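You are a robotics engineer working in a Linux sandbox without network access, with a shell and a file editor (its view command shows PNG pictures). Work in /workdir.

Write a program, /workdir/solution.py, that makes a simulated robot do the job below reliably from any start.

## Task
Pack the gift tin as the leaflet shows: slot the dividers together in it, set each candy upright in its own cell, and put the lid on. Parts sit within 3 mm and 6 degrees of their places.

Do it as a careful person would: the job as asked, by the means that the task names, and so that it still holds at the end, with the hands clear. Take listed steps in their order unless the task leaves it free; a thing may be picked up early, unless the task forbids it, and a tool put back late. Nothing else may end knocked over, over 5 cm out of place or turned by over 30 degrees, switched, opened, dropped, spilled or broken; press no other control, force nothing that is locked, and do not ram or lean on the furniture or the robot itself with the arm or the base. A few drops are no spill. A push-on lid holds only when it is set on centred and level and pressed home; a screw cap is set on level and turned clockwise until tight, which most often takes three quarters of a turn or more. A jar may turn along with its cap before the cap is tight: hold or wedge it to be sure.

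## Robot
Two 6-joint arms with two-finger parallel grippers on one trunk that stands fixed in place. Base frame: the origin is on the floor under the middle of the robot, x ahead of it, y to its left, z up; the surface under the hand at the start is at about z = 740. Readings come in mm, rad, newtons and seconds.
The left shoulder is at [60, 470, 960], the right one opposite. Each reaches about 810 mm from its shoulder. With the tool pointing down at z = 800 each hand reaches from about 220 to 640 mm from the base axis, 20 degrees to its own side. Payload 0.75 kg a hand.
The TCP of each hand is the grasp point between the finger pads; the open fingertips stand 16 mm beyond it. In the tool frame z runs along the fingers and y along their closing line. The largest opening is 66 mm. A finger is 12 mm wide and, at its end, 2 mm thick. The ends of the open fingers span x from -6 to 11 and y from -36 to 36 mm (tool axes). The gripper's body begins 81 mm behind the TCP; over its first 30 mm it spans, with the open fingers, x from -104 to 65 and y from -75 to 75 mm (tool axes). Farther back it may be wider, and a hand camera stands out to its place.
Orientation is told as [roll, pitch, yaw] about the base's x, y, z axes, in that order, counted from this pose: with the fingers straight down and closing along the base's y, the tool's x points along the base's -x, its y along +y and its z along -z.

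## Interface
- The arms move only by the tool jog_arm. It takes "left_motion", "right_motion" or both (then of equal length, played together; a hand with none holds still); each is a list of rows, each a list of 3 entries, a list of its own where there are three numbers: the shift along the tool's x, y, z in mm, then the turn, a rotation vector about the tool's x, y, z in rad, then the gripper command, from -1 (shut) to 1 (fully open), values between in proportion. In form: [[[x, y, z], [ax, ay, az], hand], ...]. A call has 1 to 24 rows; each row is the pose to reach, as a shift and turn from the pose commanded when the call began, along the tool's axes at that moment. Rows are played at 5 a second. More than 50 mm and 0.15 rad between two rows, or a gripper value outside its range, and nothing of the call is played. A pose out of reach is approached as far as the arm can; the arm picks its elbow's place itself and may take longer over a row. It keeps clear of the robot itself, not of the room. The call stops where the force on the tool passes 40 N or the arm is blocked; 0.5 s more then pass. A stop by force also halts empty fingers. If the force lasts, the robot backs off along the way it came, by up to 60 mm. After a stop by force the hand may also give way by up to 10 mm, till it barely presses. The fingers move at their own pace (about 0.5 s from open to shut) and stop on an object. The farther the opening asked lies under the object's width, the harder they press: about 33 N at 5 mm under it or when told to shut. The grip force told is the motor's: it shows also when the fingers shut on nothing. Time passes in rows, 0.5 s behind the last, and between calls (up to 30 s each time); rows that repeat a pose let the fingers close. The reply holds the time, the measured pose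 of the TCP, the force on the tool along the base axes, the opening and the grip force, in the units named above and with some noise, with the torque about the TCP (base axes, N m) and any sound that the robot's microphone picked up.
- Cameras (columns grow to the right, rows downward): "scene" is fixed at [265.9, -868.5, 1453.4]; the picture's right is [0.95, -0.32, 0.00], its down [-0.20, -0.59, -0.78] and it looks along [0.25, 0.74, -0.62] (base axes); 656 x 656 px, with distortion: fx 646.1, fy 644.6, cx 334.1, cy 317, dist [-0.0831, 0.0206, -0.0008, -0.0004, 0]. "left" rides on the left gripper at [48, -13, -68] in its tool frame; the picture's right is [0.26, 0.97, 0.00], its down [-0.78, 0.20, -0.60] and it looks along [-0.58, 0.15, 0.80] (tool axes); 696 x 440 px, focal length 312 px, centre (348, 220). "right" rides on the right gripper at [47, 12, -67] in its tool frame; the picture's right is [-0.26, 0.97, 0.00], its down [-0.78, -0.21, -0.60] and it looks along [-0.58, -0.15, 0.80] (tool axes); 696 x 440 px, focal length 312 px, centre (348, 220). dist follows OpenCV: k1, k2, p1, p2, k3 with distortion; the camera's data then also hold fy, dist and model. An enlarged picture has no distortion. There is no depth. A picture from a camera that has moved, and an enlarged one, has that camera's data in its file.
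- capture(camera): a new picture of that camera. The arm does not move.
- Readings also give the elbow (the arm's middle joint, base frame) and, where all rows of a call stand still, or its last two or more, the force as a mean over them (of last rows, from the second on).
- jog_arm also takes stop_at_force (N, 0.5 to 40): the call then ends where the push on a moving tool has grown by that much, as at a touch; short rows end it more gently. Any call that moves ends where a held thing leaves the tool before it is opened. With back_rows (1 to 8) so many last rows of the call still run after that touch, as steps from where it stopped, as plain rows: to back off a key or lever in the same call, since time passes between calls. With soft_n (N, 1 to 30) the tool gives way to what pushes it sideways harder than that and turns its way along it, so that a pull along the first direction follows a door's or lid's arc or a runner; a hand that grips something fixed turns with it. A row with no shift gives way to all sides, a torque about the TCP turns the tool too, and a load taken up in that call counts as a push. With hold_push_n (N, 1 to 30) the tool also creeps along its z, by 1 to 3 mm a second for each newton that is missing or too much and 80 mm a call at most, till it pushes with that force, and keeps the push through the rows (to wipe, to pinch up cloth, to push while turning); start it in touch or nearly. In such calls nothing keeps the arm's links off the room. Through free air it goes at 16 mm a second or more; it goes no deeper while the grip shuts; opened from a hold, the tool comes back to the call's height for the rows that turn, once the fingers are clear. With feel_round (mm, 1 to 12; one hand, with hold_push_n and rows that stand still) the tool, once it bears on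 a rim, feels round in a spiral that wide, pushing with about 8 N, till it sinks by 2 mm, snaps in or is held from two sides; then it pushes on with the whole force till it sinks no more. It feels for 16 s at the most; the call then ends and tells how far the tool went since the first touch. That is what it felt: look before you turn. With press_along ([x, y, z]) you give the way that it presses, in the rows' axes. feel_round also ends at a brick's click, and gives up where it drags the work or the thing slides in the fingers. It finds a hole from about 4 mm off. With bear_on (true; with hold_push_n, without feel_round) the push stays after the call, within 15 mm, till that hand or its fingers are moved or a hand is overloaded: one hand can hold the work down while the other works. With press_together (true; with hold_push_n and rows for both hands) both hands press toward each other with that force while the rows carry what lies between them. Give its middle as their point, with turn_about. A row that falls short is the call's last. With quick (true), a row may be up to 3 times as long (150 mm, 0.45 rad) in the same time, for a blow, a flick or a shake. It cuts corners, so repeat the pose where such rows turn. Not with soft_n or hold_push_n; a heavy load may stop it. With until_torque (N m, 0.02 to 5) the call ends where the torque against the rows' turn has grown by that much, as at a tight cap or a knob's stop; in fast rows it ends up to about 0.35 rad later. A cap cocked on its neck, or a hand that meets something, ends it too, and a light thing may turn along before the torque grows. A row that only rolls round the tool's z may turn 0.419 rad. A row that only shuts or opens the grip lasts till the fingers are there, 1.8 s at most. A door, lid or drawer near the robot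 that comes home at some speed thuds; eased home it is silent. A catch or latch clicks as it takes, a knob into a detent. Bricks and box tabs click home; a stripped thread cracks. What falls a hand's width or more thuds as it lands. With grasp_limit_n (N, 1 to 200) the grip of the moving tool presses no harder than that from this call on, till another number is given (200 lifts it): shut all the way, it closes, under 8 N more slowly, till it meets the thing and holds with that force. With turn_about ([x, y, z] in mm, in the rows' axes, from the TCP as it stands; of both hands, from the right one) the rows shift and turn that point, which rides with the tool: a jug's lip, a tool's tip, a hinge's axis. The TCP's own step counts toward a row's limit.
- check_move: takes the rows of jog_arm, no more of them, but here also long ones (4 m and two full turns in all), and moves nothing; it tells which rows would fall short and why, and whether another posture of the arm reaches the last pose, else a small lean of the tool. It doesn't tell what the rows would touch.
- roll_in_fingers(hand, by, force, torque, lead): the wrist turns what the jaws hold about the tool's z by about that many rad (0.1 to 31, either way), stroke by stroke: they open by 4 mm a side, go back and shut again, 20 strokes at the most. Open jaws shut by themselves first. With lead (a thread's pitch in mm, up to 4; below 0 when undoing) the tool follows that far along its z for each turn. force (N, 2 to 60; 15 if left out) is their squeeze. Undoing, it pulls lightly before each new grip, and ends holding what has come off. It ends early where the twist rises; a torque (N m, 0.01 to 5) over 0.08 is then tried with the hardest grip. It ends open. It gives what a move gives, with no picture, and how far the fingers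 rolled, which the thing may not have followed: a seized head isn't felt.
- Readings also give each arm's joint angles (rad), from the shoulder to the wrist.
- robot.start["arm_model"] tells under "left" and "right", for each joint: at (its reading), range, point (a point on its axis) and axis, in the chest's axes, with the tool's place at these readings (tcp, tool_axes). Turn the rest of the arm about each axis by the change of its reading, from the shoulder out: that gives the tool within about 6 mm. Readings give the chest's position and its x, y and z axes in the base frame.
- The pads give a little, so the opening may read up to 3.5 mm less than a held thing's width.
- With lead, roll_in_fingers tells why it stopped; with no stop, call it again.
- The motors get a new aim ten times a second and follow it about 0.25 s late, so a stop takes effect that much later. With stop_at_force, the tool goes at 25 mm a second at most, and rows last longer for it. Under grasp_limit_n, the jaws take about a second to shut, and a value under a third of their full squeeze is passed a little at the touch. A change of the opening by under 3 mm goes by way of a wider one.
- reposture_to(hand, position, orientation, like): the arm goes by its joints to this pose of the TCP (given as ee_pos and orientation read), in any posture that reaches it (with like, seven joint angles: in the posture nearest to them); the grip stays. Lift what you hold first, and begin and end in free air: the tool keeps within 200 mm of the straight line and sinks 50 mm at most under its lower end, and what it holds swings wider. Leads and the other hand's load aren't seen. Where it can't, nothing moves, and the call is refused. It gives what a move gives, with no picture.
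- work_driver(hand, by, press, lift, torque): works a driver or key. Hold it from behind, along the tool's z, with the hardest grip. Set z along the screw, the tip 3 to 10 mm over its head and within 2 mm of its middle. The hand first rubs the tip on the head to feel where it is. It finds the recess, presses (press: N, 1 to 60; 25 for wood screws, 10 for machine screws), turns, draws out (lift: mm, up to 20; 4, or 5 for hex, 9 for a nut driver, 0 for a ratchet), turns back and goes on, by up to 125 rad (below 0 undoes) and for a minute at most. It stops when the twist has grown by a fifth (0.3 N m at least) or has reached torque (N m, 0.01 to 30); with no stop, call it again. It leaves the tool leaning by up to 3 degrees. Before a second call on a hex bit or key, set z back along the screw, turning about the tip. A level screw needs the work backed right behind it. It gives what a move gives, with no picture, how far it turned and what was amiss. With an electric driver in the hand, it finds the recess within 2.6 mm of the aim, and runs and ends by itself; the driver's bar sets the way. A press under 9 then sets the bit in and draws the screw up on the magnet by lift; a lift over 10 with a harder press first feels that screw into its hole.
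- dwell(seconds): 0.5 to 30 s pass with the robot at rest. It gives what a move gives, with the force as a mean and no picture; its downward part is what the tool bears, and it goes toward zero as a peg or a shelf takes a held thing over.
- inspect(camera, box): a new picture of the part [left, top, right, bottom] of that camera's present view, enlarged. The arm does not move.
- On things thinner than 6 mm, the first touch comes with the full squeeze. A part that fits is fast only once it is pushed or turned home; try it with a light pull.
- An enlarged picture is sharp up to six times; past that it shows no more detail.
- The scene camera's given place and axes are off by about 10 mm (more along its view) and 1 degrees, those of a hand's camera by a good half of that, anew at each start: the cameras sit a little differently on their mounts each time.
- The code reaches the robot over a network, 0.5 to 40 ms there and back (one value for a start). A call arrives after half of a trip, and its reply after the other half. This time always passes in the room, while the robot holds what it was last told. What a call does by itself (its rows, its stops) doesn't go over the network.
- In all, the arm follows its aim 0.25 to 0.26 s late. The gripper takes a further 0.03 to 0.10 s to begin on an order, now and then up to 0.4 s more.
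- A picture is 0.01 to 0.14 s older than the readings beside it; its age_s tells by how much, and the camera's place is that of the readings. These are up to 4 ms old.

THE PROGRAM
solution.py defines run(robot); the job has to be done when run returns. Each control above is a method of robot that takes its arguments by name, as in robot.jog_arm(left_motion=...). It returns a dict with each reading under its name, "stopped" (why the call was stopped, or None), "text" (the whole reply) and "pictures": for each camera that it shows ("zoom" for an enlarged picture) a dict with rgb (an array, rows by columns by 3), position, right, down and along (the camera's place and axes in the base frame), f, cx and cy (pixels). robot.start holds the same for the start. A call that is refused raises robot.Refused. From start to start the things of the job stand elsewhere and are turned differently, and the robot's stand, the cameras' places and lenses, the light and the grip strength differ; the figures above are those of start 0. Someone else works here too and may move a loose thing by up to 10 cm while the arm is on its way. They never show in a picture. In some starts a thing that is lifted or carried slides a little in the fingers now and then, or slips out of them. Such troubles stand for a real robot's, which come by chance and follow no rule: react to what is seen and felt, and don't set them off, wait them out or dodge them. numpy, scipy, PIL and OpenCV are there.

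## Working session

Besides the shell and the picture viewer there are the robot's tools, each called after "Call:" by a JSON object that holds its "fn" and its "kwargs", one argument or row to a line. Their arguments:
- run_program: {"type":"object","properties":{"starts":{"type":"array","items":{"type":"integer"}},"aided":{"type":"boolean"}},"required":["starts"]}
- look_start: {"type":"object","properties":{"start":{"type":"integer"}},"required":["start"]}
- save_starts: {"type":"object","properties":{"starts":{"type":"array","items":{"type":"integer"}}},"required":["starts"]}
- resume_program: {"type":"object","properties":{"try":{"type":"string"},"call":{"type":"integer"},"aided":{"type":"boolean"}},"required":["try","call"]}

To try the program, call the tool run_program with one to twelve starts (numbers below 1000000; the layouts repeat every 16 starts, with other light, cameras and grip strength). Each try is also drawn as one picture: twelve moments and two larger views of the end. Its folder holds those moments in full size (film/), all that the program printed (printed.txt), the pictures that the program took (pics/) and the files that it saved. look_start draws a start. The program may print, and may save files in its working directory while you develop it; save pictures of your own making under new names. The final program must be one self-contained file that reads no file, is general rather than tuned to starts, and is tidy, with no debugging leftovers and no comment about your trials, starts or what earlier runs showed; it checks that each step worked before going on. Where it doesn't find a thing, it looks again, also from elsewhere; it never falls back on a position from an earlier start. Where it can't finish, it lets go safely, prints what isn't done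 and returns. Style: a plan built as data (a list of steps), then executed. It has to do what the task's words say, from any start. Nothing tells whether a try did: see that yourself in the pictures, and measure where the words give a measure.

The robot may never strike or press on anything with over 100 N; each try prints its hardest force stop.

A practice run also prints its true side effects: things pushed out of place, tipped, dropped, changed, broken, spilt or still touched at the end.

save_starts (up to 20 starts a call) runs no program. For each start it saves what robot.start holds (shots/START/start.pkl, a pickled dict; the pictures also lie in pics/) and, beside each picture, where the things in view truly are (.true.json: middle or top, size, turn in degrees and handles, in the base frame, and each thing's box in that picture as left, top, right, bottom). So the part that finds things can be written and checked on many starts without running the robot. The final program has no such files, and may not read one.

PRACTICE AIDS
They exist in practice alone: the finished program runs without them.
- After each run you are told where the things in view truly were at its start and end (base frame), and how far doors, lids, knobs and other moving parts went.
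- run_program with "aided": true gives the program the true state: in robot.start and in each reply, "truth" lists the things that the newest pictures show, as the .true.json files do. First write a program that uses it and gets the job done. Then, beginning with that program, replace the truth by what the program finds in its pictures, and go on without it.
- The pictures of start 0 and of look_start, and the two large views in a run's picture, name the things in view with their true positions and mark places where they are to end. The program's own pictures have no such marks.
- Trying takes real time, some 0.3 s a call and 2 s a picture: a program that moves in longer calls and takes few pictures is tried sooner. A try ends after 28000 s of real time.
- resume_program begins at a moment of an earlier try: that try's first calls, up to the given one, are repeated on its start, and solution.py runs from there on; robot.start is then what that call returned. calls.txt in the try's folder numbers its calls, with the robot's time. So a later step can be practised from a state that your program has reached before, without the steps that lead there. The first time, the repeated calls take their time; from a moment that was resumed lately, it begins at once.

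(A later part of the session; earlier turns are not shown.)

```bash
cd /workdir; ls; ls src runs | head -80; wc -l src/*.py; cat build.py; cat dev_run.py; cat dbg.py; cat replay.py; cat sub.py; cat tools.py
```

```text
__pycache__
build.py
clean.py
dbg.py
dev.py
dev_run.py
kin0.py
lib0.py
pics
replay.py
runs
shots
solution.py
src
start0
sub.py
tmp
tools.py
vis0.py
runs:
002_start1
003_start10
004_start10
005_start13
006_start13
006_start16
006_start2
007_start5
008_start15
009_start15
009_start7
011_start0
011_start1
011_start10
011_start14
011_start3
011_start7
012_start2
013_start2
013_start7
014_start2
015_start2
016_start2
017_start7
018_start7
019_start7

src:
p1_geometry.py
p2_arm.py
p3_vision.py
p4_parts.py
p5_calibration.py
p6_world.py
p6z_planner.py
p7_job.py
  116 src/p1_geometry.py
  226 src/p2_arm.py
  234 src/p3_vision.py
  172 src/p4_parts.py
   78 src/p5_calibration.py
  140 src/p6_world.py
   93 src/p6z_planner.py
  290 src/p7_job.py
 1349 total
import sys,glob,os
os.chdir('/workdir')
src=''.join(open(f).read() for f in sorted(glob.glob('src/p*.py')))
open('clean.py','w').write(src.rstrip()+'\n')
tail=''.join(open(f).read()+'\n' for f in sys.argv[1:])
open('solution.py','w').write(src.rstrip()+'\n'+('\n\n'+tail if tail else ''))
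# ---- development hooks
import os as _os
def LOG(*a): print(f'[{REC.n}]',*a)
def SETTLE(i,n,e,s):
    if s<1 or i==n-1: LOG('  settle',i,e*(1,1,1,57,57,57))
def _save(P,i):
    for o in [P]+P.arms: o.robot=None
    import copy as _c
    S=P.calibration.sightings; P.calibration.sightings=[]
    _pickle.dump((P,i),open(f'state_{REC.n}.pkl','wb')); P.calibration.sightings=S
    for o in [P]+P.arms: o.robot=REC
def truth_report(P):
    T=REC.truth or []
    tin=[t for t in T if t['name']=='gift tin']
    if not tin: return
    F=flat(*tin[0]['centre'][:2],TABLE,tin[0]['yaw']*DEG); out=[]
    for t in T:
        p=apply(inv(F),t['centre'])
        if t is not tin[0] and abs(p[0])<95 and abs(p[1])<90: out.append('%s(%.1f %.1f %.0f y%.0f t%.0f)'%(t['name'].split()[-1 if 'pecan' in t['name'] else 0][:4],*p,(t['yaw']-tin[0]['yaw']+45)%180-45,t.get('tilt',0)))
    LOG('TRUE tin',tin[0]['centre'],tin[0]['yaw'],*out)
def HOOK(what,P,t=None):
    if what=='packed':
        t.arm.look(); truth_report(P)
    if what=='hover' and P.held.part.kind in DIVIDER_LENGTH:
        REC.inspect(camera=P.held.arm.side,box=[174,0,522,220])
def run(robot):
    P=Packer(robot)
    for i,(action,*arguments) in enumerate(PLAN[:STOP]):
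        LOG('==',action,*arguments); getattr(P,action)(*arguments)
STOP=8
# ---- development harness: records all replies so that a try can be replayed offline
import pickle as _pickle, time as _time, traceback as _tb
np.set_printoptions(precision=2,suppress=True,linewidth=170)
class _Rec:
    def __init__(s,robot):
        s.r=robot; s.start=robot.start; s.Refused=robot.Refused; s.log=[('start',{},s.strip(robot.start))]; s.truth=robot.start.get('truth'); s.n=0
    def strip(s,r):
        r=dict(r)
        if 'pictures' in r: r['pictures']={k:{a:b for a,b in p.items() if a!='rgb'} for k,p in r['pictures'].items()}
        return r
    def __getattr__(s,name):
        def call(**k):
            r=getattr(s.r,name)(**k); s.n+=1; s.log.append((name,k,s.strip(r)))
            if r.get('truth'): s.truth=r['truth']
            return r
        return call
_run=run
def run(robot):
    global REC
    REC=_Rec(robot); t=_time.process_time()
    try: _run(REC)
    except Exception: _tb.print_exc(); print(_tb.format_exc())
    finally:
        if type(robot).__name__!='Fake': _pickle.dump(REC.log,open('log.pkl','wb'))
        print('calls',REC.n,'pics',sum(n in('capture','inspect') for n,_,_ in REC.log),'cpu',round(_time.process_time()-t))
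import pickle,glob,numpy as np
from PIL import Image
class Done(BaseException): pass
class Fake:
    replay=True
    class Refused(Exception): pass
    def __init__(s,d,stop=10**9):
        s.d=d; s.log=pickle.load(open(d+'/log.pkl','rb')); s.i=0; s.stop=stop
        fs=sorted((f for f in glob.glob(d+'/pics/*.png') if not f.split('/')[-1].startswith('000_')),key=lambda f:int(f.split('/')[-1].split('_')[0]))
        s.file=dict(zip([i for i,(n,a,r) in enumerate(s.log) if i and r.get('pictures')],fs))
        s.start=s.get(0)
    def get(s,i):
        r=dict(s.log[i][2])
        if r.get('pictures'):
            r['pictures']={c:dict(p,rgb=np.array(Image.open(s.file[i] if i else f'{s.d}/pics/000_{c}.png').convert('RGB'))) for c,p in r['pictures'].items()}
        return r
    def __getattr__(s,name):
        def call(**k):
            # skips or repeats moves so that the pictures stay in step
            if s.i+1>=min(len(s.log),s.stop): raise Done()
            if name in('capture','inspect'):
                s.i+=1
                while s.log[s.i][0] not in('capture','inspect'):
                    s.i+=1
                    if s.i>=len(s.log): raise Done()
                return s.get(s.i)
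            if s.log[s.i+1][0] in('capture','inspect'):
                j=s.i
                while s.log[j][0] in('capture','inspect'): j-=1
                return s.log[j][2]
            s.i+=1
            return s.get(s.i)
        return call
def sub(f,a,b):
    f='/workdir/src/'+f; s=open(f).read(); assert s.count(a)>=1,(f,a); open(f,'w').write(s.replace(a,b))
def cut(f,a,b,new):
    f='/workdir/src/'+f; s=open(f).read(); i=s.index(a); j=s.index(b,i) if b else len(s); open(f,'w').write(s[:i]+new+s[j:])
import sys; sys.path.insert(0,'/workdir')
import clean as C
from clean import *
from dev import mont, pickle, glob, json
from replay import Fake, Done
np.set_printoptions(precision=2,suppress=True,linewidth=170)
def truths(log,upto=None):
    T={}
    for n,k,r in log[:upto]:
        for t in r.get('truth') or []: T[(t['name'],tuple(t['centre']))]=t
    return list(T.values())
def named(T,n): return [t for t in T if n in t['name']]
def draw(v,pts=(),col=(0,255,0),im=None):
    if im is None:
        im=v.rgb.copy(); im[v.clear==0]=im[v.clear==0]*.8+(0,0,40); im=np.clip(im,0,255).astype(np.uint8)
    if len(pts):
        for u in v.pixels(np.asarray(pts,float)):
            if abs(u).max()<3000: cv2.circle(im,tuple(np.round(u*8).astype(int).tolist()),6,col,-1,cv2.LINE_AA,3)
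    return im
def shots(s):
    T,V,tin,close=pickle.load(open(f'/workdir/runs/011_start{s}/shots.pkl','rb'))
    for x in V+close: x[-1].rgb=x[-1].rgb.astype(np.float32)
    return T,V,tin,close
```

```bash
cd /workdir; cat src/p1_geometry.py src/p2_arm.py
```

```text
"""Pack the gift tin: slot the dividers, set the nine candies, press the lid on.

The joint readings of these arms are some degrees off, so each arm first calibrates itself from
pictures of the tin.  Every part is then measured again just before it is gripped, in the hand
and after it is set down.  Lengths are in mm and angles in rad; a pose is a 4 x 4 matrix.
"""
import copy
import functools
import itertools
import math
from dataclasses import dataclass, field

import cv2
import numpy as np
from numpy.linalg import inv, norm

DEG = math.pi / 180
TABLE = 740.0
HALF_TURN = np.diag([-1.0, -1.0, 1.0, 1.0])


class Trouble(Exception):
    """An action did not come out as planned."""


# ---------------------------------------------------------------------------------- geometry

def rotv(vector):
    return cv2.Rodrigues(np.asarray(vector, float))[0]


def spin(axis, angle):
    """Rotation about one of the coordinate axes."""
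    i, j = (axis + 1) % 3, (axis + 2) % 3
    R = np.eye(3)
    R[i, i] = R[j, j] = math.cos(angle)
    R[j, i] = math.sin(angle)
    R[i, j] = -R[j, i]
    return R


def frame(position=(0, 0, 0), rotation=None):
    T = np.eye(4)
    T[:3, 3] = position
    if rotation is not None:
        T[:3, :3] = rotation
    return T


def flat(x, y, z, yaw=0.0):
    return frame((x, y, z), spin(2, yaw))


def nudge(motion):
    """Pose from a shift and a rotation vector; twist is its inverse."""
    return frame(motion[:3], rotv(motion[3:]))


def twist(T):
    return np.r_[T[:3, 3], cv2.Rodrigues(T[:3, :3])[0].ravel()]


def gap(A, B):
    """Shift and turn that lead from B to A, along the base axes."""
    return twist(frame(A[:3, 3] - B[:3, 3], A[:3, :3] @ B[:3, :3].T))


def blend(A, B, share):
    step = gap(B, A) * share
    return frame(A[:3, 3] + step[:3], rotv(step[3:]) @ A[:3, :3])


def apply(T, points):
    return np.asarray(points, float) @ T[:3, :3].T + T[:3, 3]


def unit(vectors):
    return vectors / (norm(vectors, axis=-1, keepdims=True) + 1e-12)


def yaw_of(T):
    return math.atan2(T[1, 0], T[0, 0])


def tilt_of(T):
    return math.acos(min(1.0, T[2, 2]))


def levelled(T, z=None):
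    return flat(T[0, 3], T[1, 3], T[2, 3] if z is None else z, yaw_of(T))


def raised(T, height):
    return frame((0, 0, height)) @ T


def apart(A, B):
    """Horizontal distance of two poses."""
    return norm(A[:2, 3] - B[:2, 3])


def corners(xs, ys, zs):
    return np.array(list(itertools.product(xs, ys, zs)), float)


def pointing_down(yaw, lean=0.0, sway=0.0):
    """Tool axes: fingers down and leaning towards the heading yaw, the camera behind them."""
    return spin(2, yaw) @ spin(1, -lean) @ spin(0, sway) @ np.diag([-1.0, 1.0, -1.0])


def slopes(function, x, steps):
    """Value and Jacobian of a function by forward differences."""
    value = function(x)
    return value, np.column_stack([(function(x + d) - value) / d.sum() for d in np.diag(steps)])


# -------------------------------------------------------------------------------------- arms

UPPER_ARM, ELBOW_OFFSET, FOREARM, HAND = 300.0, 60.0, 300.0, 200.5
FLANGE = np.array([[0, 0, 1.0], [0, 1, 0], [-1, 0, 0]])
JOINT_LOW = np.array([-2.9, -0.9, 0.42, -1.45, 0.1, -2.93])
JOINT_HIGH = np.array([2.9, 1.21, 2.75, 1.45, 2.1, 2.93])
FULL_OPENING = 66.0
TIP = 17.5      # how far the fingertips stand beyond the tool point

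# Calibration: joint offsets, sag of shoulder and elbow, base shift, link lengths, camera mount.
CALIBRATION_SPREAD = np.r_[[2.5 * DEG] * 6, [0.5 * DEG] * 2, [4.0] * 3, [1.5] * 2,
                           [8.0] * 3, [0.7 * DEG] * 3]
POSE_STEPS = np.array([0.01] * 3 + [1e-4] * 3)

# Cross-sections of a finger: tool z, least and greatest x, inner and outer face from the pad.
FINGER = np.array([[TIP, -4.5, 5.7, 0, 2], [-10, -14.5, 11.5, 0, 14.2], [-35, -23.5, 17, 3, 22],
                   [-45, -30, 25, 4, 29], [-62, -30, 25, 4, 29]])


def finger_points(opening, sign, levels):
    x0, x1, y0, y1 = (np.interp(-levels, -FINGER[:, 0], FINGER[:, k]) for k in range(1, 5))
    return np.vstack([np.column_stack([x, sign * (opening / 2 + y), levels])
                      for x in (x0, (x0 + x1) / 2, x1) for y in (y0, y1)])


@functools.cache
def hand_points(opening):
    """Points on the fingers, the camera and the gripper's body, in the tool frame."""
    levels = np.r_[np.arange(TIP, -22, -2.5), -28, -35, -45, -62]
    return np.vstack([finger_points(opening, 1, levels), finger_points(opening, -1, levels),
                      [(x, y, z) for x, z in ((40, -66), (58, -58), (72, -76)) for y in (-27, 0, 27)],
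                      corners(np.linspace(-104, 65, 6), np.linspace(-75, 75, 5), (-81, -150))])


def forward(q, stretch=(0, 0)):
    """Tool pose relative to the shoulder."""
    R = spin(2, q[0]) @ spin(1, q[1])
    elbow = R @ (ELBOW_OFFSET, 0, UPPER_ARM + stretch[0])
    R = R @ spin(1, q[2] - math.pi / 2)
    wrist = elbow + R[:, 0] * (FOREARM + stretch[1])
    R = R @ spin(0, q[3]) @ spin(1, q[4]) @ spin(0, q[5]) @ FLANGE
    return frame(wrist + R[:, 2] * HAND, R)


def inverse(T, stretch=(0, 0)):
    """Joint angles, elbow up, for a tool pose relative to the shoulder; stretched if too far."""
    x, y, z = T[:3, 3] - HAND * T[:3, 2]
    upper, fore = math.hypot(ELBOW_OFFSET, UPPER_ARM + stretch[0]), FOREARM + stretch[1]
    crook = math.atan2(ELBOW_OFFSET, UPPER_ARM + stretch[0])
    span = min(max(math.sqrt(x * x + y * y + z * z), 50), upper + fore - 1e-6)
    waist = math.atan2(y, x)
    shoulder = (math.atan2(math.hypot(x, y), z) - crook
                - math.acos((upper ** 2 + span ** 2 - fore ** 2) / (2 * upper * span)))
    elbow = crook + math.pi - math.acos((upper ** 2 + fore ** 2 - span ** 2) / (2 * upper * fore))
    M = (spin(2, waist) @ spin(1, shoulder + elbow - math.pi / 2)).T @ T[:3, :3] @ FLANGE.T
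    return np.array([waist, shoulder, elbow, math.atan2(M[1, 0], -M[2, 0]),
                     math.acos(min(1.0, M[0, 0])), math.atan2(M[0, 1], M[0, 2])])


def deflection(q, calibration):
    """How far the joints truly stand from their readings."""
    elbow, wrist = math.sin(q[1] + 0.2), math.sin(q[1] + q[2])
    sag = calibration[6:8] * (elbow + 0.6 * wrist, wrist)
    return calibration[:6] + (0, sag[0], sag[1], 0, 0, 0)


def lag(q, sense):
    """How far the joints trail their command, by their weight and by friction in this sense."""
    reach = norm(apply(forward(q), (0, 0, -HAND))[:2]) / 100
    sag, friction = np.array([[0, -5.7 - 4 * reach, -5.5, 0, 0, 0], [2, 4 + 3 * reach, 4, 1.5, 1.5, 2]])
    return (sag + sense * friction) / 1000


class Arm:
    """One arm: its calibrated kinematics, its motions and its camera."""

    def __init__(self, robot, side):
        start = robot.start
        self.robot, self.side = robot, side
        shoulder = np.add(start['arm_model'][side]['point'][1], np.round(start['chest position']))
        self.base = frame(shoulder)
        self.calibration = np.zeros(len(CALIBRATION_SPREAD))
        self.opening = FULL_OPENING
        self.read(start)
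        self.command = forward(self.q)      # in the robot's own terms, relative to the shoulder
        self.mount = inv(self.base @ forward(self.q)) @ camera_pose(start['pictures'][side])

    def read(self, reply):
        roll, pitch, yaw = reply[self.side + '_orientation']
        axes = spin(2, yaw) @ spin(1, pitch) @ spin(0, roll) @ pointing_down(0)
        self.q = inverse(inv(self.base) @ frame(reply[self.side + '_ee_pos'], axes))
        self.width = reply[self.side + '_gripper_width']

    # kinematics

    def tool_at(self, q, calibration=None):
        c = self.calibration if calibration is None else calibration
        return frame(c[8:11]) @ self.base @ forward(q + deflection(q, c), c[11:13])

    def camera_mount(self, calibration=None):
        return self.mount @ nudge((self.calibration if calibration is None else calibration)[13:])

    def camera_at(self, q, calibration=None):
        return self.tool_at(q, calibration) @ self.camera_mount(calibration)

    @property
    def tool(self):
        return self.tool_at(self.q)

    def joints(self, T):
        """The readings at which the tool truly has this pose."""
        c = self.calibration
        q = true = inverse(frame(-c[8:11] - self.base[:3, 3]) @ T, c[11:13])
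        for _ in range(2):
            q = true - deflection(q, c)
        return q

    def slack(self, T):
        """Distance of a pose from the nearest limit of the joints; below zero if out of reach."""
        q = self.joints(T)
        return min((q - JOINT_LOW).min(), (JOINT_HIGH - q).min())

    def bearing(self, point):
        return math.atan2(point[1] - self.base[1, 3], point[0] - self.base[0, 3])

    # motions

    def play(self, commands, **options):
        """Send commanded poses as rows, at the present opening."""
        poses = [self.command]
        for T in commands:
            last, step = poses[-1], gap(T, poses[-1])
            count = math.ceil(max(norm(step[:3]) / 48, norm(step[3:]) / 0.145, 0.5))
            poses += [blend(last, T, k / count) for k in range(1, count + 1)]
        grip = 2 * self.opening / FULL_OPENING - 1
        for k in range(0, len(poses) - 1, 24):
            steps = [twist(inv(poses[k]) @ T).tolist() for T in poses[k + 1:k + 25]]
            rows = [[step[:3], step[3:], grip] for step in steps]
            reply = self.robot.jog_arm(**{self.side + '_motion': rows}, **options)
            self.read(reply)
            if reply['stopped'] or 'out of reach' in reply['text']:
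                self.command = forward(self.q)
                raise Trouble(f'the {self.side} arm stopped: {reply["stopped"] or "out of reach"}')
        self.command = commands[-1]

    def anchor(self):
        """Replace the unknown command that holds the arm at the start by a known one."""
        position = (self.base @ forward(self.q))[:3, 3] + (0, 0, 15)
        self.read(self.robot.reposture_to(hand=self.side, position=position.tolist(), orientation=[0, 0, 0],
                                          like=list(self.robot.start[self.side + '_joint angles'])))
        self.command = inv(self.base) @ frame(position, pointing_down(0))

    def follow(self, path):
        """Go through joint positions, leading each joint by its lag."""
        sense, commands = np.zeros(6), []
        for last, q in zip([self.q] + path, path):
            sense = np.where(abs(q - last) > 0.0005, np.sign(q - last), sense)
            commands.append(forward(q + lag(q, sense)))
        self.play(commands + commands[-1:])

    def through(self, poses, step=32.0):
        """Move the tool along straight lines from pose to pose, by at most step mm a row."""
        path = []
        for start, end in zip([self.tool] + poses, poses):
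            way = gap(end, start)
            count = math.ceil(max(norm(way[:3]) / step, norm(way[3:]) / 0.13, 0.5))
            path += [self.joints(blend(start, end, k / count)) for k in range(1, count + 1)]
        self.follow([np.clip(q, JOINT_LOW, JOINT_HIGH) for q in path])

    def aim(self, T, tolerance):
        """Come down on a pose, each joint from the same side, till the axes are within tolerance."""
        target = T
        for _ in range(8):
            q = self.joints(target)
            above = self.joints(raised(target, 8)) + np.array([1, -1, 0, 1, 0, 1]) * 0.008
            self.follow([above, above, (above + q) / 2, q])
            error = gap(T, self.tool)
            SETTLE('aim', error)
            if norm(error[3:] * (0.6, 0.6, 1)) < tolerance and norm(error[:3]) < 4:
                return
            target = frame(target[:3, 3] + 0.6 * error[:3], rotv(0.6 * error[3:]) @ target[:3, :3])

    def shift(self, ways, **options):
        """Shift the command by these vectors from where it is; turning it would unsettle the arm."""
        here = forward(self.q)[:3, 3]
        steps = [forward(self.joints(frame(way) @ self.tool))[:3, 3] - here for way in ways]
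        self.play([frame(step) @ self.command for step in steps], **options)

    def glide(self, T):
        """Sink to a position in short stages, each of which makes up for the drift of the last.

        Outward corrections are kept small, because they would reverse the elbow.
        """
        axes, last = spin(2, self.bearing(T[:3, 3])), math.inf
        for _ in range(24):
            out, across, up = (T[:3, 3] - self.tool[:3, 3]) @ axes
            SETTLE('glide', gap(T, self.tool))
            if up > -0.8:
                break
            drop = min(8, max(1.5, -0.25 * up))
            stuck = abs(across) > 0.2 and abs(across - last) < 0.15
            self.shift([axes @ (min(out, 0.3 * drop), across + 0.5 * stuck * np.sign(across), -drop)] * 2)
            last = across

    def set_opening(self, opening, **options):
        self.opening = opening
        self.play([self.command] * 2, **options)

    # camera

    def look(self, around=None):
        """Take a picture, enlarged round the given points if there are any."""
        camera = self.camera_at(self.q)
        if around is None:
            picture = self.robot.capture(camera=self.side)['pictures'][self.side]
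        else:
            box = zoom_box(self.robot.start['pictures'][self.side], apply(inv(camera), around))
            picture = self.robot.inspect(camera=self.side, box=box)['pictures']['zoom']
        self.q = inverse(inv(self.base) @ camera_pose(picture) @ inv(self.mount))
        view = View(picture, self.camera_at(self.q), self.q)
        for sign, k in itertools.product((1, -1), range(len(FINGER) - 1)):
            levels = np.linspace(FINGER[k, 0], FINGER[k + 1, 0], 5)
            view.hide(apply(self.tool, finger_points(self.width, sign, levels)), margin=1.5)
        return view
```

```bash
cd /workdir; cat src/p3_vision.py src/p4_parts.py
```

```text
# ------------------------------------------------------------------------------------ vision

def camera_pose(picture):
    u, _, vt = np.linalg.svd(np.column_stack([picture[k] for k in ('right', 'down', 'along')]))
    return frame(picture['position'], u @ vt)


def zoom_box(picture, points):
    """Part of a camera's view, of the same shape, that holds these points of its own frame."""
    size = np.array(picture['rgb'].shape[1::-1], float)
    pixels = picture['f'] * points[:, :2] / np.maximum(points[:, 2:], 1)
    pixels = np.clip(pixels + (picture['cx'], picture['cy']), 0, size)
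    extent = size * np.clip((np.ptp(pixels, axis=0) / size).max(), 0.2, 1)
    low = np.clip((pixels.min(0) + pixels.max(0) - extent) / 2, 0, size - extent)
    return [int(v) for v in np.r_[low, low + extent]]


def redness(rgb):
    return (rgb[..., 0] - 2 * rgb[..., 1] + rgb[..., 2]) / (rgb.sum(-1) + 30)


def warmth(rgb):
    return (rgb[..., 0] - rgb[..., 1]) / (rgb.sum(-1) + 80)


def yellowness(rgb):
    return (rgb[..., 1] - rgb[..., 2]) / (rgb.sum(-1) + 30)


def darkness(rgb):
    return -np.log(rgb.sum(-1) + 40)


def ramp(values, low, high):
    """-1 at low, 1 at high."""
    return np.clip(2 * (values - low) / (high - low) - 1, -1, 1)


class View:
    """A picture, the true pose of its camera and a mask of what is not hidden in it."""

    def __init__(self, picture, pose, joints):
        self.rgb = picture['rgb'].astype(np.float32)
        self.pose, self.joints, self.f = pose, joints, float(picture['f'])
        self.centre = np.array([picture['cx'], picture['cy']]) - 0.5
        self.clear = np.pad(np.ones(np.subtract(self.rgb.shape[:2], 4), np.uint8), 2)

    def depth(self, points):
        return (points - self.pose[:3, 3]) @ self.pose[:3, 2]

    def pixels(self, points):
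        local = (points - self.pose[:3, 3]) @ self.pose[:3, :3]
        return self.centre + self.f * local[..., :2] / np.maximum(local[..., 2:], 1)

    def colour(self, pixels):
        return cv2.remap(self.rgb, pixels.astype(np.float32), None, cv2.INTER_LINEAR,
                         borderMode=cv2.BORDER_REPLICATE)

    def shows(self, pixels):
        return cv2.remap(self.clear, pixels.astype(np.float32), None, cv2.INTER_NEAREST) > 0

    def hide(self, points, margin):
        """Mask out the convex body that these points span."""
        points = points[self.depth(points) > 3]
        if len(points) > 2:
            pad = margin * self.f / self.depth(points).max()
            pixels = self.pixels(points)[:, None] + pad * corners((-1, 1), (-1, 1), [0])[:, :2]
            hull = cv2.convexHull(np.clip(pixels, -2e4, 2e4).reshape(-1, 2).astype(np.int32))
            cv2.fillConvexPoly(self.clear, hull, 0)

    def without(self, parts):
        """The same view with these parts masked out."""
        view = copy.copy(self)
        view.clear = self.clear.copy()
        for part in parts:
            view.hide(apply(part.pose, part.hull()), margin=1.5 if part.packed else 6)
        return view

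    def from_above(self, area, z, pitch):
        """The level plane at height z as a map (rows along y), and where it is in sight."""
        x, y = np.meshgrid(*(np.arange(low, high, pitch) for low, high in area))
        pixels = self.pixels(np.dstack([x, y, np.full_like(x, z, float)]))
        return self.colour(pixels), self.shows(pixels)


def search(views, pattern, area, yaws, pitch):
    """Best pose of a pattern on an area of the table, and its score from -1 to 1.

    A pattern is a list of (height, feature, points, weight): at that height the feature,
    a function of the colour, is expected at these points.
    """
    half = math.ceil(max(norm(points, axis=1).max() for _, _, points, _ in pattern) / pitch)
    wide = [(low - half * pitch, high + half * pitch) for low, high in area]
    maps = {}
    for z, feature in {layer[:2] for layer in pattern}:
        planes = [view.from_above(wide, z, pitch) for view in views]
        total = sum(feature(rgb) * seen for rgb, seen in planes)
        count = sum(seen for _, seen in planes)
        mean = np.where(count > 0, total / np.maximum(count, 1), total.sum() / max(1, count.sum()))
        maps[z, feature] = cv2.GaussianBlur(mean.astype(np.float32), (0, 0), 0.7)
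    found = []
    for yaw in yaws:
        kernels = {key: np.zeros((2 * half + 1,) * 2, np.float32) for key in maps}
        for z, feature, points, weight in pattern:
            cells = np.round(points @ spin(2, yaw)[:2, :2].T / pitch).astype(int) + half
            np.add.at(kernels[z, feature], (cells[:, 1], cells[:, 0]), weight / len(cells))
        score = sum(cv2.matchTemplate(maps[key], kernels[key], cv2.TM_CCORR) for key in maps)
        _, top, _, (i, j) = cv2.minMaxLoc(score)
        found.append((top, area[0][0] + i * pitch, area[1][0] + j * pitch, yaw))
    top, x, y, yaw = max(found)
    return flat(x, y, TABLE, yaw), top / sum(abs(weight) for *_, weight in pattern)


def seek(view, pixels, normals, reach, feature, contrast):
    """Offset along each normal at which the feature falls, and whether it does."""
    t = np.arange(-reach - 3, reach + 3.01, 0.5)
    path = pixels[:, None] + t[None, :, None] * normals[:, None]
    beside = normals[:, None, ::-1] * (1, -1)
    profile = sum(view.colour(path + k * beside) for k in (-1, 0, 1)) / 3
    values, rows = feature(profile), np.arange(len(pixels))
    fall = values[:, 3:-9] - values[:, 9:-3]
    pick = (np.minimum(fall, 3 * contrast) * (1 - 0.5 * (t[6:-6] / reach) ** 2) + 0.05 * fall).argmax(1)
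    window = rows[:, None], pick[:, None] + np.arange(1, 12)
    found = (fall[rows, pick] > contrast) & view.shows(path)[window].all(1)
    near = profile[window]
    level = np.einsum('nkc,nc->nk', near, near[:, 2] - near[:, 8])
    slope = level[:, :-2] - level[:, 2:]
    peak = slope[:, 1:-1].argmax(1) + 1
    a, b, c = (slope[rows, peak + k] for k in (-1, 0, 1))
    fine = np.clip(0.5 * (a - c) / np.minimum(a - 2 * b + c, -1e-6), -1, 1)
    return t[6:-6][pick] + 0.5 * (peak - 4 + fine), found


def strokes(segments, spacing=4.0):
    """Points, tangents and outward directions along (start, end, outward) segments."""
    rows = []
    for start, end, outward in segments:
        along = np.subtract(end, start)
        for share in np.linspace(0, 1, max(3, int(norm(along) / spacing))):
            rows.append((start + share * along, unit(along), outward))
    return np.array(rows, float).transpose(1, 0, 2)


@dataclass
class Fit:
    pose: np.ndarray
    information: np.ndarray     # about shifts and turns along the pose's own axes
    matched: int                # points of the outline that lie on an edge in the picture
    share: float                # ... as a share of those in sight


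def fit(views, guess, outline, spread, reaches):
    """Move a body until its outline lies on the edges in the pictures.

    outline(view, pose) gives points, tangents and outward directions in the body's frame, the
    feature that falls across them and its least step.  spread is the uncertainty of the guess;
    reaches tell how far, in mm, edges are sought in each round.
    """
    pose, prior = guess, np.diag(1 / np.square(spread))
    for reach in reaches:
        marks = []
        for view in views:
            (points, tangents, outward), feature, contrast = outline(view, pose)
            if len(points) == 0:
                return Fit(pose, np.zeros((6, 6)), 0, 0)
            pixels = view.pixels(apply(pose, points))
            normals = unit(view.pixels(apply(pose, points + tangents)) - pixels)[:, ::-1] * (1, -1)
            side = ((view.pixels(apply(pose, points + outward)) - pixels) * normals).sum(1)
            normals *= np.sign(side)[:, None]
            span = round(np.clip(reach * view.f / view.depth(pose[:3, 3]), 2, 60))
            offsets, found = seek(view, pixels, normals, span, feature, contrast)
            marks.append((view, points, pixels + offsets[:, None] * normals, normals, found,
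                          view.shows(pixels[None])[0], np.full(len(found), max(span / 6, 0.5))))
        found, in_sight, slack = (np.concatenate([m[k] for m in marks]) for k in (4, 5, 6))

        def misses(motion):
            moved = pose @ nudge(motion)
            return np.concatenate([((view.pixels(apply(moved, points)) - edges) * normals).sum(1)
                                   for view, points, edges, normals, *_ in marks])

        for _ in range(4):
            miss, J = slopes(misses, np.zeros(6), POSE_STEPS)
            weights = found / (1 + (miss / slack) ** 2) ** 2 / (4 * slack) ** 2
            information = J.T @ (J * weights[:, None])
            pull = J.T @ (weights * miss) + prior @ twist(inv(guess) @ pose)
            pose = pose @ nudge(-np.linalg.solve(information + prior, pull))
    matched = int((found & (abs(miss) < 2 * slack)).sum())
    return Fit(pose, information, matched, matched / max(1, in_sight.sum()))


def likeliest(views, poses, shifts, outline, count=1):
    """Those of the shifted poses at which the outline best parts its inside from its outside."""
    scores = np.zeros((len(poses), len(shifts)))
    for (k, pose), view in itertools.product(enumerate(poses), views):
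        (points, _, outward), feature, contrast = outline(view, pose)
        if len(points):
            inner, outer = (view.pixels(apply(pose, shifts[:, None] + points + side * outward))
                            for side in (-1.2, 1.2))
            step = feature(view.colour(inner)) - feature(view.colour(outer))
            scores[k] += (np.clip(step / contrast, -3, 3) * view.shows(inner) * view.shows(outer)).sum(1)
    ranking = np.argsort(-scores.ravel())[:count]
    return [poses[k // len(shifts)] @ frame(shifts[k % len(shifts)]) for k in ranking]


def best(fits):
    return max(fits, key=lambda result: result.matched)


def spread_of(shift, height, tilt, turn):
    return np.array([shift, shift, height, tilt * DEG, tilt * DEG, turn * DEG])


def around(T, reach):
    return [(T[k, 3] - reach, T[k, 3] + reach) for k in (0, 1)]


def ring(half_x, half_y):
    """Points round a rectangle."""
    t = np.linspace(-1, 1, 60)
    return np.vstack([np.column_stack(np.broadcast_arrays(*pair)) for s in (-1, 1)
                      for pair in ((t * half_x, s * half_y), (s * half_x, t * half_y))])


def walls():
    """For each side of a rectangular body: its axis, and a function for an edge along it."""
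    for axis, sign in itertools.product((0, 1), (1, -1)):
        def edge(offset, z, half_length, outward, axis=axis, sign=sign):
            order = [axis, 1 - axis, 2]
            return (np.array([sign * offset, -half_length, z])[order],
                    np.array([sign * offset, half_length, z])[order],
                    np.array([sign * outward, 0, 0])[order])
        yield axis, sign, edge


# ------------------------------------------------------------------------- shapes of the parts

# Each part's frame lies in the middle of its underside, with x along its length.
TIN, TIN_HEIGHT, TIN_WALL, TIN_FLOOR = (91.0, 83.0), 42.0, 3.0, 4.0
LID, LID_HEIGHT, LID_WINDOW, KNOB_TOP = (94.0, 86.0), 14.0, (82.0, 74.0), 38.0
CELL = (176 / 3, 160 / 3)
DIVIDER_LENGTH, DIVIDER_HEIGHT = {'long divider': 174.0, 'short divider': 158.0}, 20.0
RACK, RACK_HEIGHT, RACK_FLOOR = (95.0, 75.0), 14.0, 6.0
RACK_SLOTS = [('long divider', -60), ('short divider', -20), ('long divider', 20), ('short divider', 60)]
TRAY, TRAY_HEIGHT, TRAY_FLOOR = 117.5, 9.0, 4.0
CANDIES = {'praline': 4, 'chocolate': 2, 'divinity': 2, 'truffle': 1}
CANDY_RADIUS, CANDY_HEIGHT, CUP_HEIGHT, CUP_MOUTH = 17.5, 29.5, 18.0, 16.0
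PECAN, TRUFFLE = ((12.7, 7.8, 4.1), 1.84), ((15.2, 15.2, 14.0), 2)     # half axes, roundness
LEAFLET_LEAN = 27 * DEG
WORK_AREA = ((230, 800), (-600, 500))


def is_red(rgb):
    return ramp(redness(rgb), 0.04, 0.16)


def is_pale(rgb):
    return ramp(yellowness(rgb), 0.12, 0.0)


def is_golden(rgb):
    return ramp(yellowness(rgb), 0.0, 0.25)


def divider_pattern(kind, y=0):
    sign, half = 1 if kind == 'short divider' else -1, DIVIDER_LENGTH[kind] / 2 - 2
    along, beyond = np.linspace(-half, half, 170), np.r_[-half - 12:-half - 3, half + 4:half + 13]
    z = TABLE + RACK_FLOOR + DIVIDER_HEIGHT
    return [(z, is_golden, corners(along, (y - 0.6, y + 0.6), [0])[:, :2], sign),
            (z, is_golden, corners(along, (y - 4, y + 4), [0])[:, :2], -0.9 * sign),
            (z, is_golden, corners(beyond, [y], [0])[:, :2], -0.1 * sign)]


TIN_PATTERN = [(TABLE + 8, is_red, ring(89.5, 81.5), 1), (TABLE + 37, is_red, ring(89.5, 81.5), 1),
               (TABLE + 23, is_pale, np.vstack([ring(15, 15), ring(35, 30)]), 0.7)]
LID_PATTERN = [(TABLE + LID_HEIGHT, is_red, ring(88, 80), 1),
               (TABLE + LID_HEIGHT, is_red, np.vstack([ring(72, 64), ring(112, 104)]), -1)]
RACK_PATTERN = [layer for kind, y in RACK_SLOTS for layer in divider_pattern(kind, y)]
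TRAY_PATTERN = [(TABLE + 7, is_pale, ring(113, 113), 1), (TABLE + 7, is_pale, ring(126, 126), -1)]
LEAFLET_PATTERN = [(TABLE, is_pale, corners((6, 14), np.arange(-200, 201, 4), [0])[:, :2], 1),
                   (TABLE, is_pale, corners((-6, -14), np.arange(-200, 201, 4), [0])[:, :2], -1)]
FURNITURE = [(LID_PATTERN, WORK_AREA, range(0, 180, 4), 4), (TRAY_PATTERN, WORK_AREA, range(0, 90, 3), 4),
             (RACK_PATTERN, WORK_AREA, range(0, 360, 3), 3),
             (LEAFLET_PATTERN, ((600, 850), (-400, 300)), range(-20, 21, 2), 4)]


def tin_outline(view, pose):
    """Edges where the red walls meet the table, the white floor or what lies behind them."""
    eye, segments = (inv(pose) @ view.pose)[:3, 3], []
    for axis, sign, edge in walls():
        outer, length = TIN[axis], TIN[1 - axis] - 10
        inner = outer - TIN_WALL
        if sign * eye[axis] < inner - 3:
            segments += [edge(outer, TIN_HEIGHT, length, 1), edge(inner, TIN_FLOOR, length, -1)]
        elif sign * eye[axis] > outer + 3:
            segments += [edge(inner, TIN_HEIGHT, length, -1)]
    marks = strokes(segments)
    at_rim = marks[0] + (eye - marks[0]) * (TIN_HEIGHT - marks[0, :, 2:]) / (eye[2] - marks[0, :, 2:])
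    open_to_view = (marks[0, :, 2] > TIN_FLOOR) | (abs(at_rim[:, :2]) < np.subtract(TIN, 4)).all(1)
    return marks[:, open_to_view], redness, 0.05


def fit_fingers(view, tool, width):
    """Where the tool is in its own camera's picture, from the edges of the dark fingers."""
    edges = [((6.1, 3.0, TIP - 2.3), (11.5, 14.2, TIP - 28.6), (1, 0.3, 0)),
             ((3.7, 0.05, TIP), (-2.6, 0, TIP - 0.2), (0, -1, 0.3)),
             ((-5.3, 0.3, TIP - 3.4), (-23.5, 5.4, TIP - 53.6), (-1, -1, 0))]
    shift = np.array([[0, width / 2, 0], [0, width / 2, 0], [0, 0, 0]])
    marks = strokes([(edge + shift) * (1, sign, 1) for edge in edges for sign in (1, -1)], 1.5)
    view.clear[2:-2, 2:-2] = 1

    def outline(*_):
        return marks, darkness, 0.4

    guesses = likeliest([view], [tool], corners(*[np.arange(-20, 21, 2.0)] * 3), outline, 3)
    return best(fit([view], guess, outline, spread_of(6, 6, 1, 1), (3, 2, 1, 0.6)) for guess in guesses)


def lid_outline(view, pose):
    """Edges of the red frame: round the outside, and along the window."""
    eye, segments = (inv(pose) @ view.pose)[:3, 3], []
    for axis, sign, edge in walls():
        near = sign * eye[axis] > LID[axis]
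        segments += [edge(LID[axis], 0 if near else LID_HEIGHT - 1.5, LID[1 - axis] - 12, 1),
                     edge(LID_WINDOW[axis], LID_HEIGHT, LID_WINDOW[1 - axis] - 5, -1)]
    return strokes(segments), redness, 0.06


def divider_outline(kind):
    """The top edge of a divider, which is brighter and whiter or more golden than all round it."""
    half, sign = DIVIDER_LENGTH[kind] / 2, 1 if kind == 'short divider' else -1
    sides = [((8 - half, y, DIVIDER_HEIGHT), (half - 8, y, DIVIDER_HEIGHT), (0, y, 0)) for y in (1, -1)]
    ends = [((x * half, -0.3, DIVIDER_HEIGHT), (x * half, 0.3, DIVIDER_HEIGHT), (x, 0, 0)) for x in (1, -1)]
    marks = np.concatenate([strokes(sides), strokes(ends, 0.1)], 1)

    def feature(rgb):
        return np.log(rgb[..., 1] + 20) + 3 * sign * (yellowness(rgb) - np.minimum(redness(rgb), 0.05))

    return lambda *_: (marks, feature, 0.08)


def fit_divider(views, guess, kind, reach, height):
    """A divider within reach mm of the guess, whose height is known to that many mm."""
    steps, outline = np.arange(-reach, reach + 0.1), divider_outline(kind)
    turns = [guess @ flat(0, 0, 0, yaw * DEG) for yaw in np.arange(-reach, reach + 0.1) / 2]
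    rough = likeliest(views, turns, corners(steps, steps, [0]), outline)
    return fit(views, rough[0], outline, spread_of(3, height, 0.1, 2), (3, 2, 1.2, 0.8))


def candy_outline(kind):
    """Silhouette of the pecan on a candy, or of as much of the truffle as its cup shows."""
    axes, power = TRUFFLE if kind == 'truffle' else PECAN
    middle = np.array([0, 0, CANDY_HEIGHT - axes[2]])
    feature, contrast = {'truffle': (redness, 0.12), 'chocolate': (warmth, 0.03)}.get(kind, (redness, 0.035))

    def outline(view, pose):
        eye = (inv(pose) @ view.pose)[:3, 3]
        sight = unit(eye - middle)
        across, angles = unit(np.cross(sight, (1, 0.01, 0))), np.arange(0, 360, 6)[:, None] * DEG
        normals = np.cos(angles) * across + np.sin(angles) * np.cross(sight, across)
        spokes = normals * axes / norm(normals * axes, power, axis=1, keepdims=True)
        points = middle + axes * np.sign(spokes) * abs(spokes) ** (power - 1)
        at_rim = points + (eye - points) * (CUP_HEIGHT - points[:, 2:]) / (eye[2] - points[:, 2:])
        beyond = norm(at_rim[:, :2], axis=1) / CUP_MOUTH
        hidden = (points[:, 2] < CUP_HEIGHT) & (beyond > 1)
        at_rim[:, :2] /= beyond[:, None]
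        points[hidden] = at_rim[hidden]
        return np.array([points, np.cross(sight, normals), normals]), feature, contrast
    return outline


def candy_kind(view, pose):
    """The sort of a candy, by the colour of its top and of the dome on both sides of it."""
    top, dome = (view.pixels(apply(pose, spots))[None] for spots in
                 (corners((-6, -3, 0, 3, 6), (-3, 3), [28]), corners((-6, -3, 0, 3, 6), (-11, 11), [22])))
    hidden = ~view.shows(dome)[0]
    top, dome = np.median(view.colour(top)[0], 0), view.colour(dome)[0]
    if redness(top) > 0.33:
        return 'truffle'
    dome = dome if hidden.all() else dome[~hidden]
    dim, bright = np.percentile(dome.sum(1), (25, 75)) / top.sum()
    if dim < 0.85 and bright < 1.5:
        return 'chocolate'
    return 'praline' if np.median(yellowness(dome[dome.sum(1) >= np.median(dome.sum(1))])) > 0.1 else 'divinity'


def fit_candy(views, guess, kind, reach, turn):
    """A candy that stands within reach mm and turn degrees of the guess."""
    steps, outline = np.arange(-reach, reach + 0.1, 1.5), candy_outline(kind)
    turns = [0] if kind == 'truffle' else np.arange(-turn, turn + 1, 15) * DEG
    rough = likeliest(views, [guess @ flat(0, 0, 0, yaw) for yaw in turns], corners(steps, steps, [0]), outline)
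    return fit(views, rough[0], outline, spread_of(3, 0.1, 0.1, 15), (2.5, 1.5, 1))


def red_spots(view, area):
    """Places of red or pecan-brown spots, the size of a candy's top."""
    pitch = 1.5
    area = [(low - 30, high + 30) for low, high in area]
    rgb, seen = view.from_above(area, TABLE + 27, pitch)
    red = np.minimum(redness(rgb), 0.25)
    core = cv2.GaussianBlur(red, (0, 0), 3.5 / pitch)
    halo = cv2.circle(np.zeros((33, 33), np.uint8), (16, 16), 15, 1, 2)
    contrast = (core - cv2.dilate(core * seen, halo)) * cv2.erode(seen.astype(np.uint8), np.ones((15, 15)))
    peaks = (contrast > 0.045) & (contrast == cv2.dilate(contrast, np.ones((21, 21))))
    return [(area[0][0] + i * pitch, area[1][0] + j * pitch) for j, i in np.argwhere(peaks)]
```

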